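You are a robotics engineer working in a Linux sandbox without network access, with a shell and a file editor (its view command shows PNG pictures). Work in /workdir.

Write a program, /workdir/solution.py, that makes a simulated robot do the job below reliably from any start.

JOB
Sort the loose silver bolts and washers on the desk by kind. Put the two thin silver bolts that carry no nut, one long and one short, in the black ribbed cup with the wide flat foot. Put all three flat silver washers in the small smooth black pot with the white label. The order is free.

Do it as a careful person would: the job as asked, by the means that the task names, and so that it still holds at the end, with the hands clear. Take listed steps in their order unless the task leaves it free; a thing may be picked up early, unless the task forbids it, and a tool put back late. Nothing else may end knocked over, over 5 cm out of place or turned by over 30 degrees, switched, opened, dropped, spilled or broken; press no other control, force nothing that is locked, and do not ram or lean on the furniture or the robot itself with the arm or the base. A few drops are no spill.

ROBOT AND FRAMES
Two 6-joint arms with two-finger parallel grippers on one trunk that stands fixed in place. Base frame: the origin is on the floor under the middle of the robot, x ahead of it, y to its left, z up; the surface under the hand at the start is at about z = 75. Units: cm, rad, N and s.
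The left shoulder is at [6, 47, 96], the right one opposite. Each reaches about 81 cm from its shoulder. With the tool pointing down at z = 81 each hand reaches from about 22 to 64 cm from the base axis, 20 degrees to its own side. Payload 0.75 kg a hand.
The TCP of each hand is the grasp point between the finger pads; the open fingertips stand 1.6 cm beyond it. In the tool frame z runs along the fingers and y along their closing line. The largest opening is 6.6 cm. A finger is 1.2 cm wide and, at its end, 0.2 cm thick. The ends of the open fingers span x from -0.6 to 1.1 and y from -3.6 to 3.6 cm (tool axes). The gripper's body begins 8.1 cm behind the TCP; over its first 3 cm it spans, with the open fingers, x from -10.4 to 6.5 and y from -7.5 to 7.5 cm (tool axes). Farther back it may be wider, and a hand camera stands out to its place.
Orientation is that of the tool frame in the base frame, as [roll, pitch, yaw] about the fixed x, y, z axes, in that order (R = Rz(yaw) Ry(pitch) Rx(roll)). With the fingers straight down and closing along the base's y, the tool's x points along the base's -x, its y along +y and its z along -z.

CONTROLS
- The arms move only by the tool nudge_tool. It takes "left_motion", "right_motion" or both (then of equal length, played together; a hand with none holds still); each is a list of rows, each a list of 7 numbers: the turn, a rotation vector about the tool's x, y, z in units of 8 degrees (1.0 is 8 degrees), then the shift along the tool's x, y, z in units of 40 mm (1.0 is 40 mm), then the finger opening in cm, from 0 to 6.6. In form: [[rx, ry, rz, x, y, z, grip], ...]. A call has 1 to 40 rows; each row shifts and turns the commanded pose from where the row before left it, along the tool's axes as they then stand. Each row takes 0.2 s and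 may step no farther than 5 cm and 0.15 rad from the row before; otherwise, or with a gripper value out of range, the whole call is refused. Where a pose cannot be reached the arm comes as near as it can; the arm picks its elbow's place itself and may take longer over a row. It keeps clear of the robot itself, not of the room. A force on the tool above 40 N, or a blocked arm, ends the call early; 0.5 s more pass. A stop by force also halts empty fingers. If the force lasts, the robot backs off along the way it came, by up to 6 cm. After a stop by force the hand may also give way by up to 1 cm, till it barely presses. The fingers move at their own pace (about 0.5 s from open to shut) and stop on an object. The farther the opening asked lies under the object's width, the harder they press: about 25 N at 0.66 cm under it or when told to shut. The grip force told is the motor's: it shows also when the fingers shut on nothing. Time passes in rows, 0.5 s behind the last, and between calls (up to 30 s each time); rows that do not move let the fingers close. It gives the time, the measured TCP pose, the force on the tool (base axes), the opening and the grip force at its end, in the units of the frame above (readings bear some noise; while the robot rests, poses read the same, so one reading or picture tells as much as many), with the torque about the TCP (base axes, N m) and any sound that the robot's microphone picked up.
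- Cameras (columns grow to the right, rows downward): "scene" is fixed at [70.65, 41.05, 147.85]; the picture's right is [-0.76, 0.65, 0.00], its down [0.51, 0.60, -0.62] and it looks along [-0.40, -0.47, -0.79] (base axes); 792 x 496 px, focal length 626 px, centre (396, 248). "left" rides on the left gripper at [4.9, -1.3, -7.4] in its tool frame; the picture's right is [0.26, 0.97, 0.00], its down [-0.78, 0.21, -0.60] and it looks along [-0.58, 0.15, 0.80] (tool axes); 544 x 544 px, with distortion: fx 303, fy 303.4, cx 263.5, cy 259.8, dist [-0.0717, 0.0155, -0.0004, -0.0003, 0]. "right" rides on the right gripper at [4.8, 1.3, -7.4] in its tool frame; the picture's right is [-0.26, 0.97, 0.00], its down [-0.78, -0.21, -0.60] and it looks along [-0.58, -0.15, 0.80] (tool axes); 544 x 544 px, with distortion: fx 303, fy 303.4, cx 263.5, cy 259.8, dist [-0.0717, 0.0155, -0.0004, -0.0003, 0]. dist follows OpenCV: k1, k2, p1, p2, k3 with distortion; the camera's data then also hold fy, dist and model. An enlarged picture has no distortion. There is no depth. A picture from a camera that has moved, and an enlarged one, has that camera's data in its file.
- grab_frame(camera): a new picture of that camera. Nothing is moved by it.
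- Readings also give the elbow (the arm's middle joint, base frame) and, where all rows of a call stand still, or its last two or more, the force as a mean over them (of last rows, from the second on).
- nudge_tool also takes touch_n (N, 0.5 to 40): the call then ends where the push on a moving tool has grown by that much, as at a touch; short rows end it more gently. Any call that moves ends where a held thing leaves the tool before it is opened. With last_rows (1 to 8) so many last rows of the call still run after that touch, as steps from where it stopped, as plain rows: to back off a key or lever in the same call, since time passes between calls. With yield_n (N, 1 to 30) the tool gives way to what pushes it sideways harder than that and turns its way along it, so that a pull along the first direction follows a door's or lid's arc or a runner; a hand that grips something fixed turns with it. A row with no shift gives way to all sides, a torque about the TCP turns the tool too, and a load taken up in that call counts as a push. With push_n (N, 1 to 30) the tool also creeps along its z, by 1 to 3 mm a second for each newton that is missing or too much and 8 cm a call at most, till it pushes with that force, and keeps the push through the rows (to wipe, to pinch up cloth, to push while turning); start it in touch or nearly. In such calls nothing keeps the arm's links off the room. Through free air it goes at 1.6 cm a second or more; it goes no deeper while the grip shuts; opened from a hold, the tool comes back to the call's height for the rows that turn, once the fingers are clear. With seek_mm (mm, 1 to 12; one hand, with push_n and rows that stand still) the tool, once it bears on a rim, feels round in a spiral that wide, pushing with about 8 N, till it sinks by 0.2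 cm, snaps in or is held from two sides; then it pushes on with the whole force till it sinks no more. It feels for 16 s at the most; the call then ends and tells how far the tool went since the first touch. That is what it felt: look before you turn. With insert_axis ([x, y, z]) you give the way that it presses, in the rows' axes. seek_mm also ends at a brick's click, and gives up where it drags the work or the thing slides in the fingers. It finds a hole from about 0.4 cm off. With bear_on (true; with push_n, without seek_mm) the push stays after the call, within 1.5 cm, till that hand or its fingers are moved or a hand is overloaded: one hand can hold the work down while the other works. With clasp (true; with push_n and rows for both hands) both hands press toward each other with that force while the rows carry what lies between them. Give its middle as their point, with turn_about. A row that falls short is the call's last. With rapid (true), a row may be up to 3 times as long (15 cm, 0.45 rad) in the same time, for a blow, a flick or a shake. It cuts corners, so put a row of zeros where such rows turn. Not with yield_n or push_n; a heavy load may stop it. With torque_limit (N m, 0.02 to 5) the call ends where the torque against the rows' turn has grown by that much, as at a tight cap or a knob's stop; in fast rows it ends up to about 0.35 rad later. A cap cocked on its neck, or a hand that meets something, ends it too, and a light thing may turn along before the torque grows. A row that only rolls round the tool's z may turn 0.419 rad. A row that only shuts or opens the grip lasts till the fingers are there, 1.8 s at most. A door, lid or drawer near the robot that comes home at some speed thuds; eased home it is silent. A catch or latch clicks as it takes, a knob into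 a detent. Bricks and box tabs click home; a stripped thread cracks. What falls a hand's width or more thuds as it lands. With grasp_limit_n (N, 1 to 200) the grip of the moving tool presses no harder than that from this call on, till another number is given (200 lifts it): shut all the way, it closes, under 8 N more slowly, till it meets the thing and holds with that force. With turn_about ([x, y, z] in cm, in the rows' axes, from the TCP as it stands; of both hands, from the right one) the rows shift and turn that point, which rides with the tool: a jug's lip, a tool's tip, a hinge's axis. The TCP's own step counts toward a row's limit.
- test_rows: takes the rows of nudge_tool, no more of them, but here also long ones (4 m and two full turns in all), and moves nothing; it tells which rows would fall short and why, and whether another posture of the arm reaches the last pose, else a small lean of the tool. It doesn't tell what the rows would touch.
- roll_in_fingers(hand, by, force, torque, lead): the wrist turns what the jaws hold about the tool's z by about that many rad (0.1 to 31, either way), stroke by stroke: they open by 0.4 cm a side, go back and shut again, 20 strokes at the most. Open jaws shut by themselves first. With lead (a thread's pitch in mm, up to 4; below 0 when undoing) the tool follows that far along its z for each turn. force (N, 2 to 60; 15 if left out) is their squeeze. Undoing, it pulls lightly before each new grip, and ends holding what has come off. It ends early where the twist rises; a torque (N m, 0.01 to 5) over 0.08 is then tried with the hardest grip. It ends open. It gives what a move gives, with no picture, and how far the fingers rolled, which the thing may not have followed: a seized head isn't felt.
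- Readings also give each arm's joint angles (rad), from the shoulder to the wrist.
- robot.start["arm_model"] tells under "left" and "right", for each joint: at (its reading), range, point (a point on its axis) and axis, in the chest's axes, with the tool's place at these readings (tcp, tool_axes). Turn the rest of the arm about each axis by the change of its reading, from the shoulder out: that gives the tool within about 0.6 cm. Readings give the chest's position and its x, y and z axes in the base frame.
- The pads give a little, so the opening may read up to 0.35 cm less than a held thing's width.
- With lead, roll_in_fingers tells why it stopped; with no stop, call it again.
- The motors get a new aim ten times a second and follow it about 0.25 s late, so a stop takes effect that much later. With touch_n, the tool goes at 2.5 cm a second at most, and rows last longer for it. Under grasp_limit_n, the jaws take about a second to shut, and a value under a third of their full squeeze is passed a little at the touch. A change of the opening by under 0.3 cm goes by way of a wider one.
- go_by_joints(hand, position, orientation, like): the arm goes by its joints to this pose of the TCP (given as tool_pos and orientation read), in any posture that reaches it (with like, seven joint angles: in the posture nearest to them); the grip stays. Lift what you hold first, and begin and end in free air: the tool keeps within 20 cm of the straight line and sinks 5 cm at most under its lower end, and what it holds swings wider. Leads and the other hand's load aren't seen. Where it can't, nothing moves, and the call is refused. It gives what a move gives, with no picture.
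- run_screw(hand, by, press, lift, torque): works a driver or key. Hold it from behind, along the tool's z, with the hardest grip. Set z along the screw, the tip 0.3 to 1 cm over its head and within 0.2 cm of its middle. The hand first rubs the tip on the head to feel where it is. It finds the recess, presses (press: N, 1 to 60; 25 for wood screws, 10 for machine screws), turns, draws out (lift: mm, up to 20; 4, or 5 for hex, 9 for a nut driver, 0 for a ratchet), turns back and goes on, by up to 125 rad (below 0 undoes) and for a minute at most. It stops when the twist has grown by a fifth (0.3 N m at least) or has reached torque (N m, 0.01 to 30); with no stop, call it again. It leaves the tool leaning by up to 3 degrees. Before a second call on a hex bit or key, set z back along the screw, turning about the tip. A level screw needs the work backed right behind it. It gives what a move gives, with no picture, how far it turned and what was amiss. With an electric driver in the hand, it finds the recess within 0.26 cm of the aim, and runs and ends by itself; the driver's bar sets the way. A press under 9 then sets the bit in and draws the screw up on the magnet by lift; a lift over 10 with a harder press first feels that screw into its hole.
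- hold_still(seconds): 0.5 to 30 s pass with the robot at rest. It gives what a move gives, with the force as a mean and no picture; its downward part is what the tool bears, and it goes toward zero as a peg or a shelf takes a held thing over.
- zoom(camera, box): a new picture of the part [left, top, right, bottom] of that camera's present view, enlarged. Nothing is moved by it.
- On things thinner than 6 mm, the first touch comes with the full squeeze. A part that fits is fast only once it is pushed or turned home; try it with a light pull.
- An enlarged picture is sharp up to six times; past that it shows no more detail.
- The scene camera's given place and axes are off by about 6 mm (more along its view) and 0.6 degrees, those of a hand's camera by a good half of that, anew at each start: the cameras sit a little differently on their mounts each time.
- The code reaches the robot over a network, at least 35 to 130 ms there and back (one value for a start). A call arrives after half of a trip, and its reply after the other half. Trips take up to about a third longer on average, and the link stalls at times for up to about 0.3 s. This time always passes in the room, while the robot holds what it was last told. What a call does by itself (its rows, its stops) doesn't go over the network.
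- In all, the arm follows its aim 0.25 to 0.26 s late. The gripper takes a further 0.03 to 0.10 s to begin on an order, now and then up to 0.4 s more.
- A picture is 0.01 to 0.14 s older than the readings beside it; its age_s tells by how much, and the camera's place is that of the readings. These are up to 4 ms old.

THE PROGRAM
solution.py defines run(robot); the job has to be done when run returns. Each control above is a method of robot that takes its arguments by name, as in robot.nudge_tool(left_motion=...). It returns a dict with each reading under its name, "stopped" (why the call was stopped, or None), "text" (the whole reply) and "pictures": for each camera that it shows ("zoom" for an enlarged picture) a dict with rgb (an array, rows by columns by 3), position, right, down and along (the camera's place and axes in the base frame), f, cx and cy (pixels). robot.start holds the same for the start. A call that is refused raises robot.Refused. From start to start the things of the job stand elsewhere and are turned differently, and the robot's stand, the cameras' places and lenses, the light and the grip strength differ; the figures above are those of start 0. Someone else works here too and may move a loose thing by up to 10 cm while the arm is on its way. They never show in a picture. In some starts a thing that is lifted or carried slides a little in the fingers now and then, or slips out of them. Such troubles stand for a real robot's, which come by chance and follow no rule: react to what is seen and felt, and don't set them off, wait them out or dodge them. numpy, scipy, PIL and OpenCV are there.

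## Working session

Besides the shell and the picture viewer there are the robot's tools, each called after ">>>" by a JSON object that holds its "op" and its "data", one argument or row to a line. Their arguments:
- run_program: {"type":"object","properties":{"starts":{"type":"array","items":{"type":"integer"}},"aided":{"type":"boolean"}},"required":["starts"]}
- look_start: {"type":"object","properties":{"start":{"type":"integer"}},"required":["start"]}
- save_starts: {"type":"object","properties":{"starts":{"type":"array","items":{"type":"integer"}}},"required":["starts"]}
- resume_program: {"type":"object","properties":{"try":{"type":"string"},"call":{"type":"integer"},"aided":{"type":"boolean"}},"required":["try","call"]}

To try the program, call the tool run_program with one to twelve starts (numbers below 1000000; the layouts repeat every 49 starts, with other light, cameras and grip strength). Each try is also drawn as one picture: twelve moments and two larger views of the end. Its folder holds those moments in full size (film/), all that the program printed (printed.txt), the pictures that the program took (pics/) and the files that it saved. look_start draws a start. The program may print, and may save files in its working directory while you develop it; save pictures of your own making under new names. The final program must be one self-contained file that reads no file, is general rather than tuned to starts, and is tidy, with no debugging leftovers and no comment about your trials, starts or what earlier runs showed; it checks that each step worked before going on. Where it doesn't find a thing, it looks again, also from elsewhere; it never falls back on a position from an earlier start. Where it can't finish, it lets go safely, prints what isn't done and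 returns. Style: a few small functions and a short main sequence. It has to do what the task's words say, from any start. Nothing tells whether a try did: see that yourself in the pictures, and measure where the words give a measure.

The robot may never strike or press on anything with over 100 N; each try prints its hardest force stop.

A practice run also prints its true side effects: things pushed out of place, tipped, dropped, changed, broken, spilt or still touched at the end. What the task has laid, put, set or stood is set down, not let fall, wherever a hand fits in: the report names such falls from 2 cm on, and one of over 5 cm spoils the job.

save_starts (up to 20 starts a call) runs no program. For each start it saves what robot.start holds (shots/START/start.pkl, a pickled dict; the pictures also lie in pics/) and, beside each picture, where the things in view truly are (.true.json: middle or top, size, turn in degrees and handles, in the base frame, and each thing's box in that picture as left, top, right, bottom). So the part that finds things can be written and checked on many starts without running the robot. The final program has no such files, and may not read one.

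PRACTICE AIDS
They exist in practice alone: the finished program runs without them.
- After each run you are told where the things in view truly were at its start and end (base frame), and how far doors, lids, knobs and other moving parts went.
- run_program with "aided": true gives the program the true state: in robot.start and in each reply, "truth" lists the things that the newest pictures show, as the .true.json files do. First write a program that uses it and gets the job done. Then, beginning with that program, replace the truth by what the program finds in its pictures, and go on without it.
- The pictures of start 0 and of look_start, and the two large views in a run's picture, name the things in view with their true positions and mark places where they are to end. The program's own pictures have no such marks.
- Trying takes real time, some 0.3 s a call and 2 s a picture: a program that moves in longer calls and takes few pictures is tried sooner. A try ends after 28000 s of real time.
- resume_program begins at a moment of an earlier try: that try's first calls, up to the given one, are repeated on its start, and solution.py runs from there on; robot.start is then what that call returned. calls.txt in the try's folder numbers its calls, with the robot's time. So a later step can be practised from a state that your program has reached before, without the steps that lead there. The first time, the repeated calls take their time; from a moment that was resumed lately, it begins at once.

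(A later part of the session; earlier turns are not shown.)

View /workdir/dev/pot7003.png

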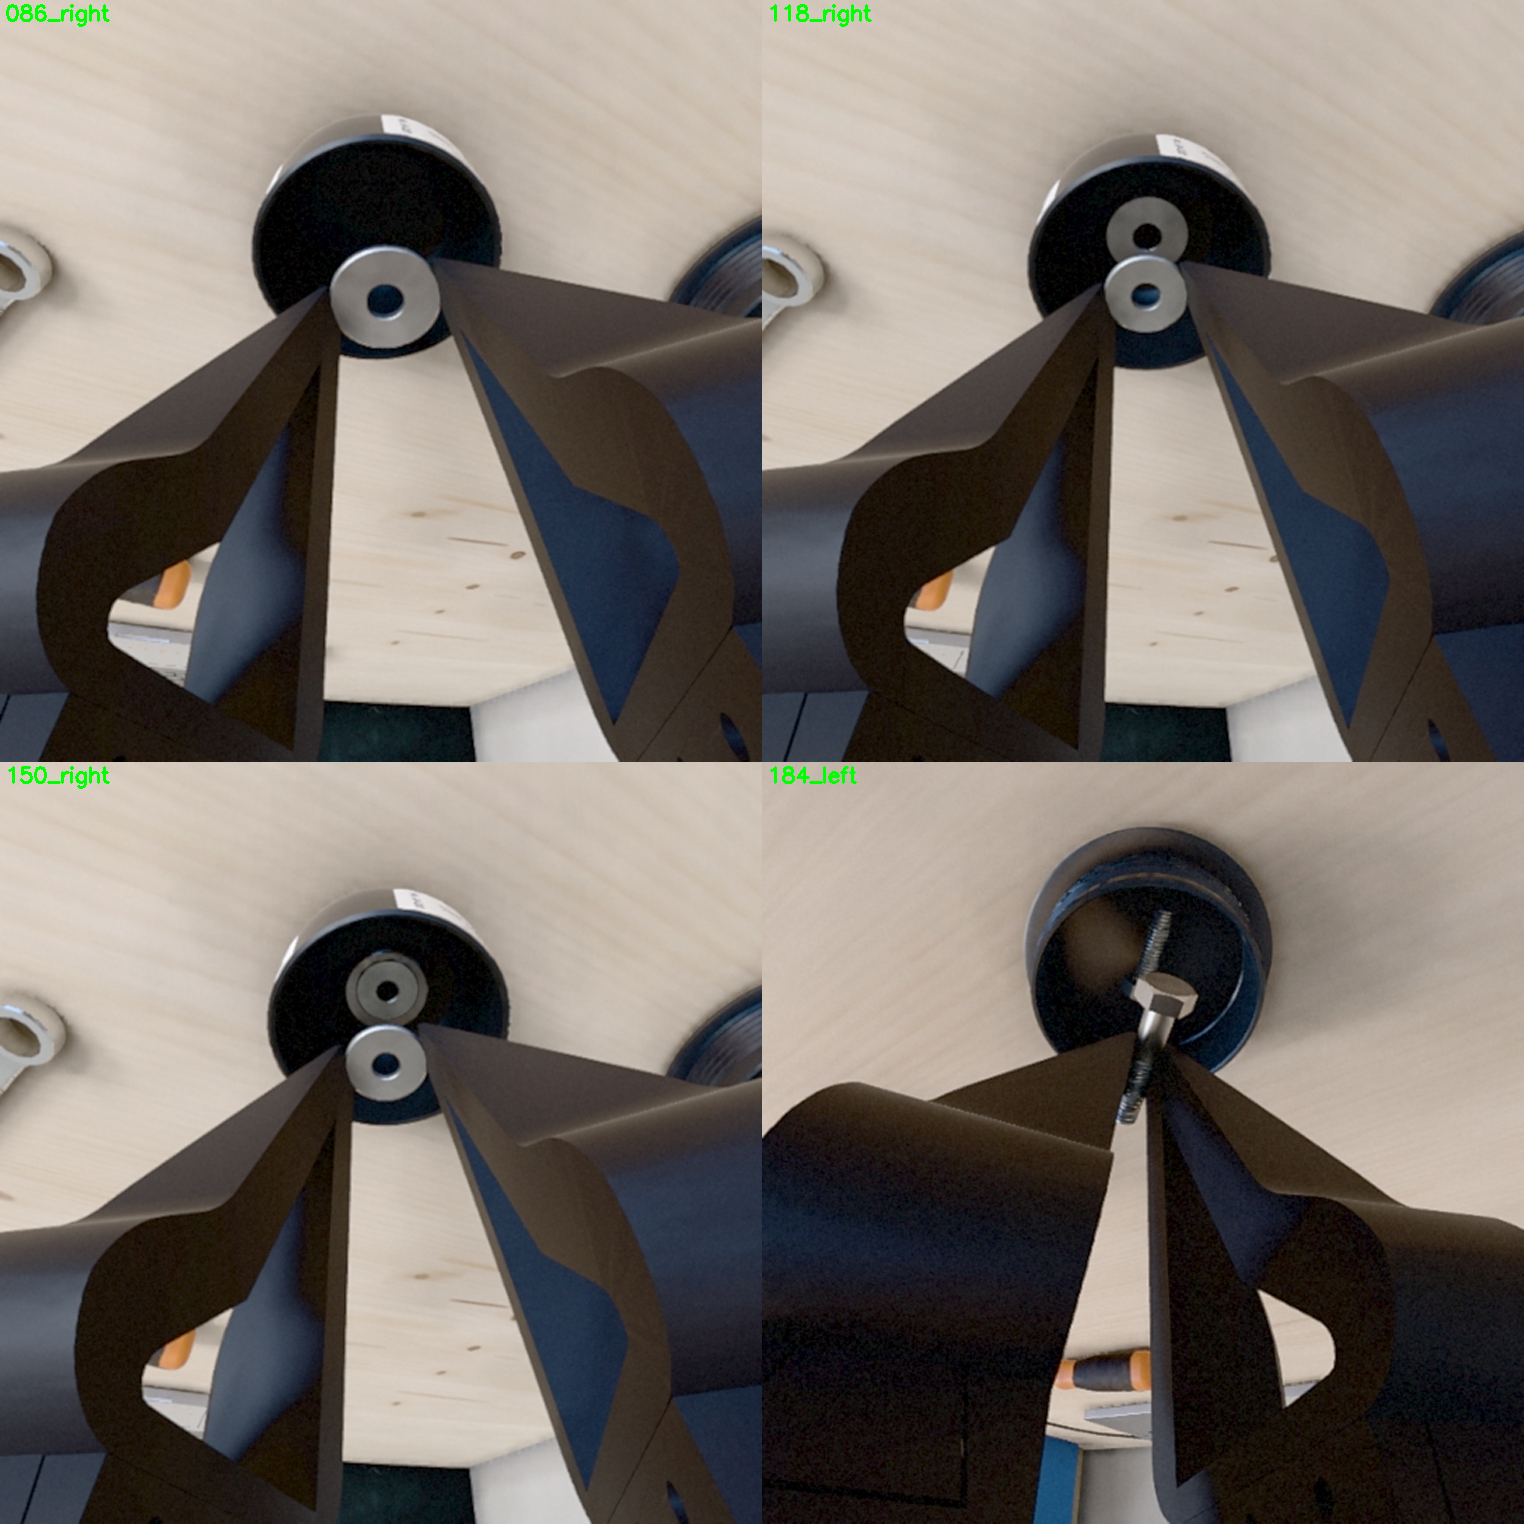

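View /workdir/dev/ends.png

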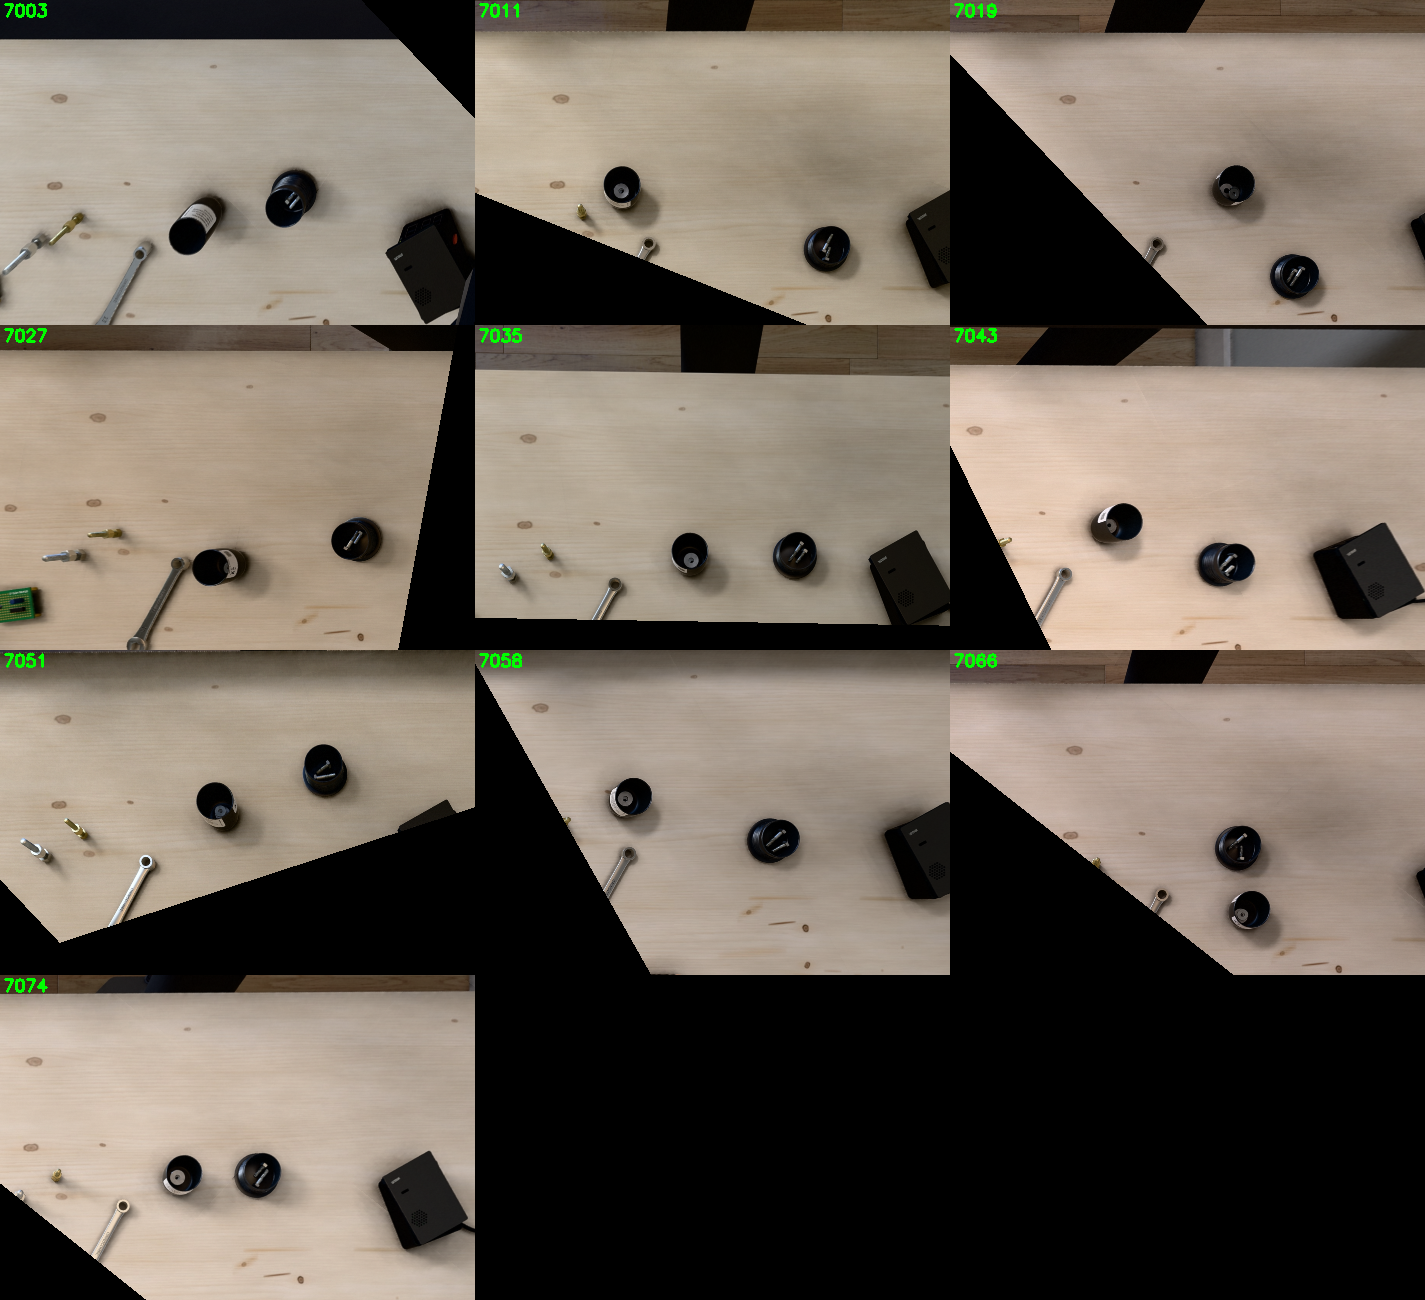

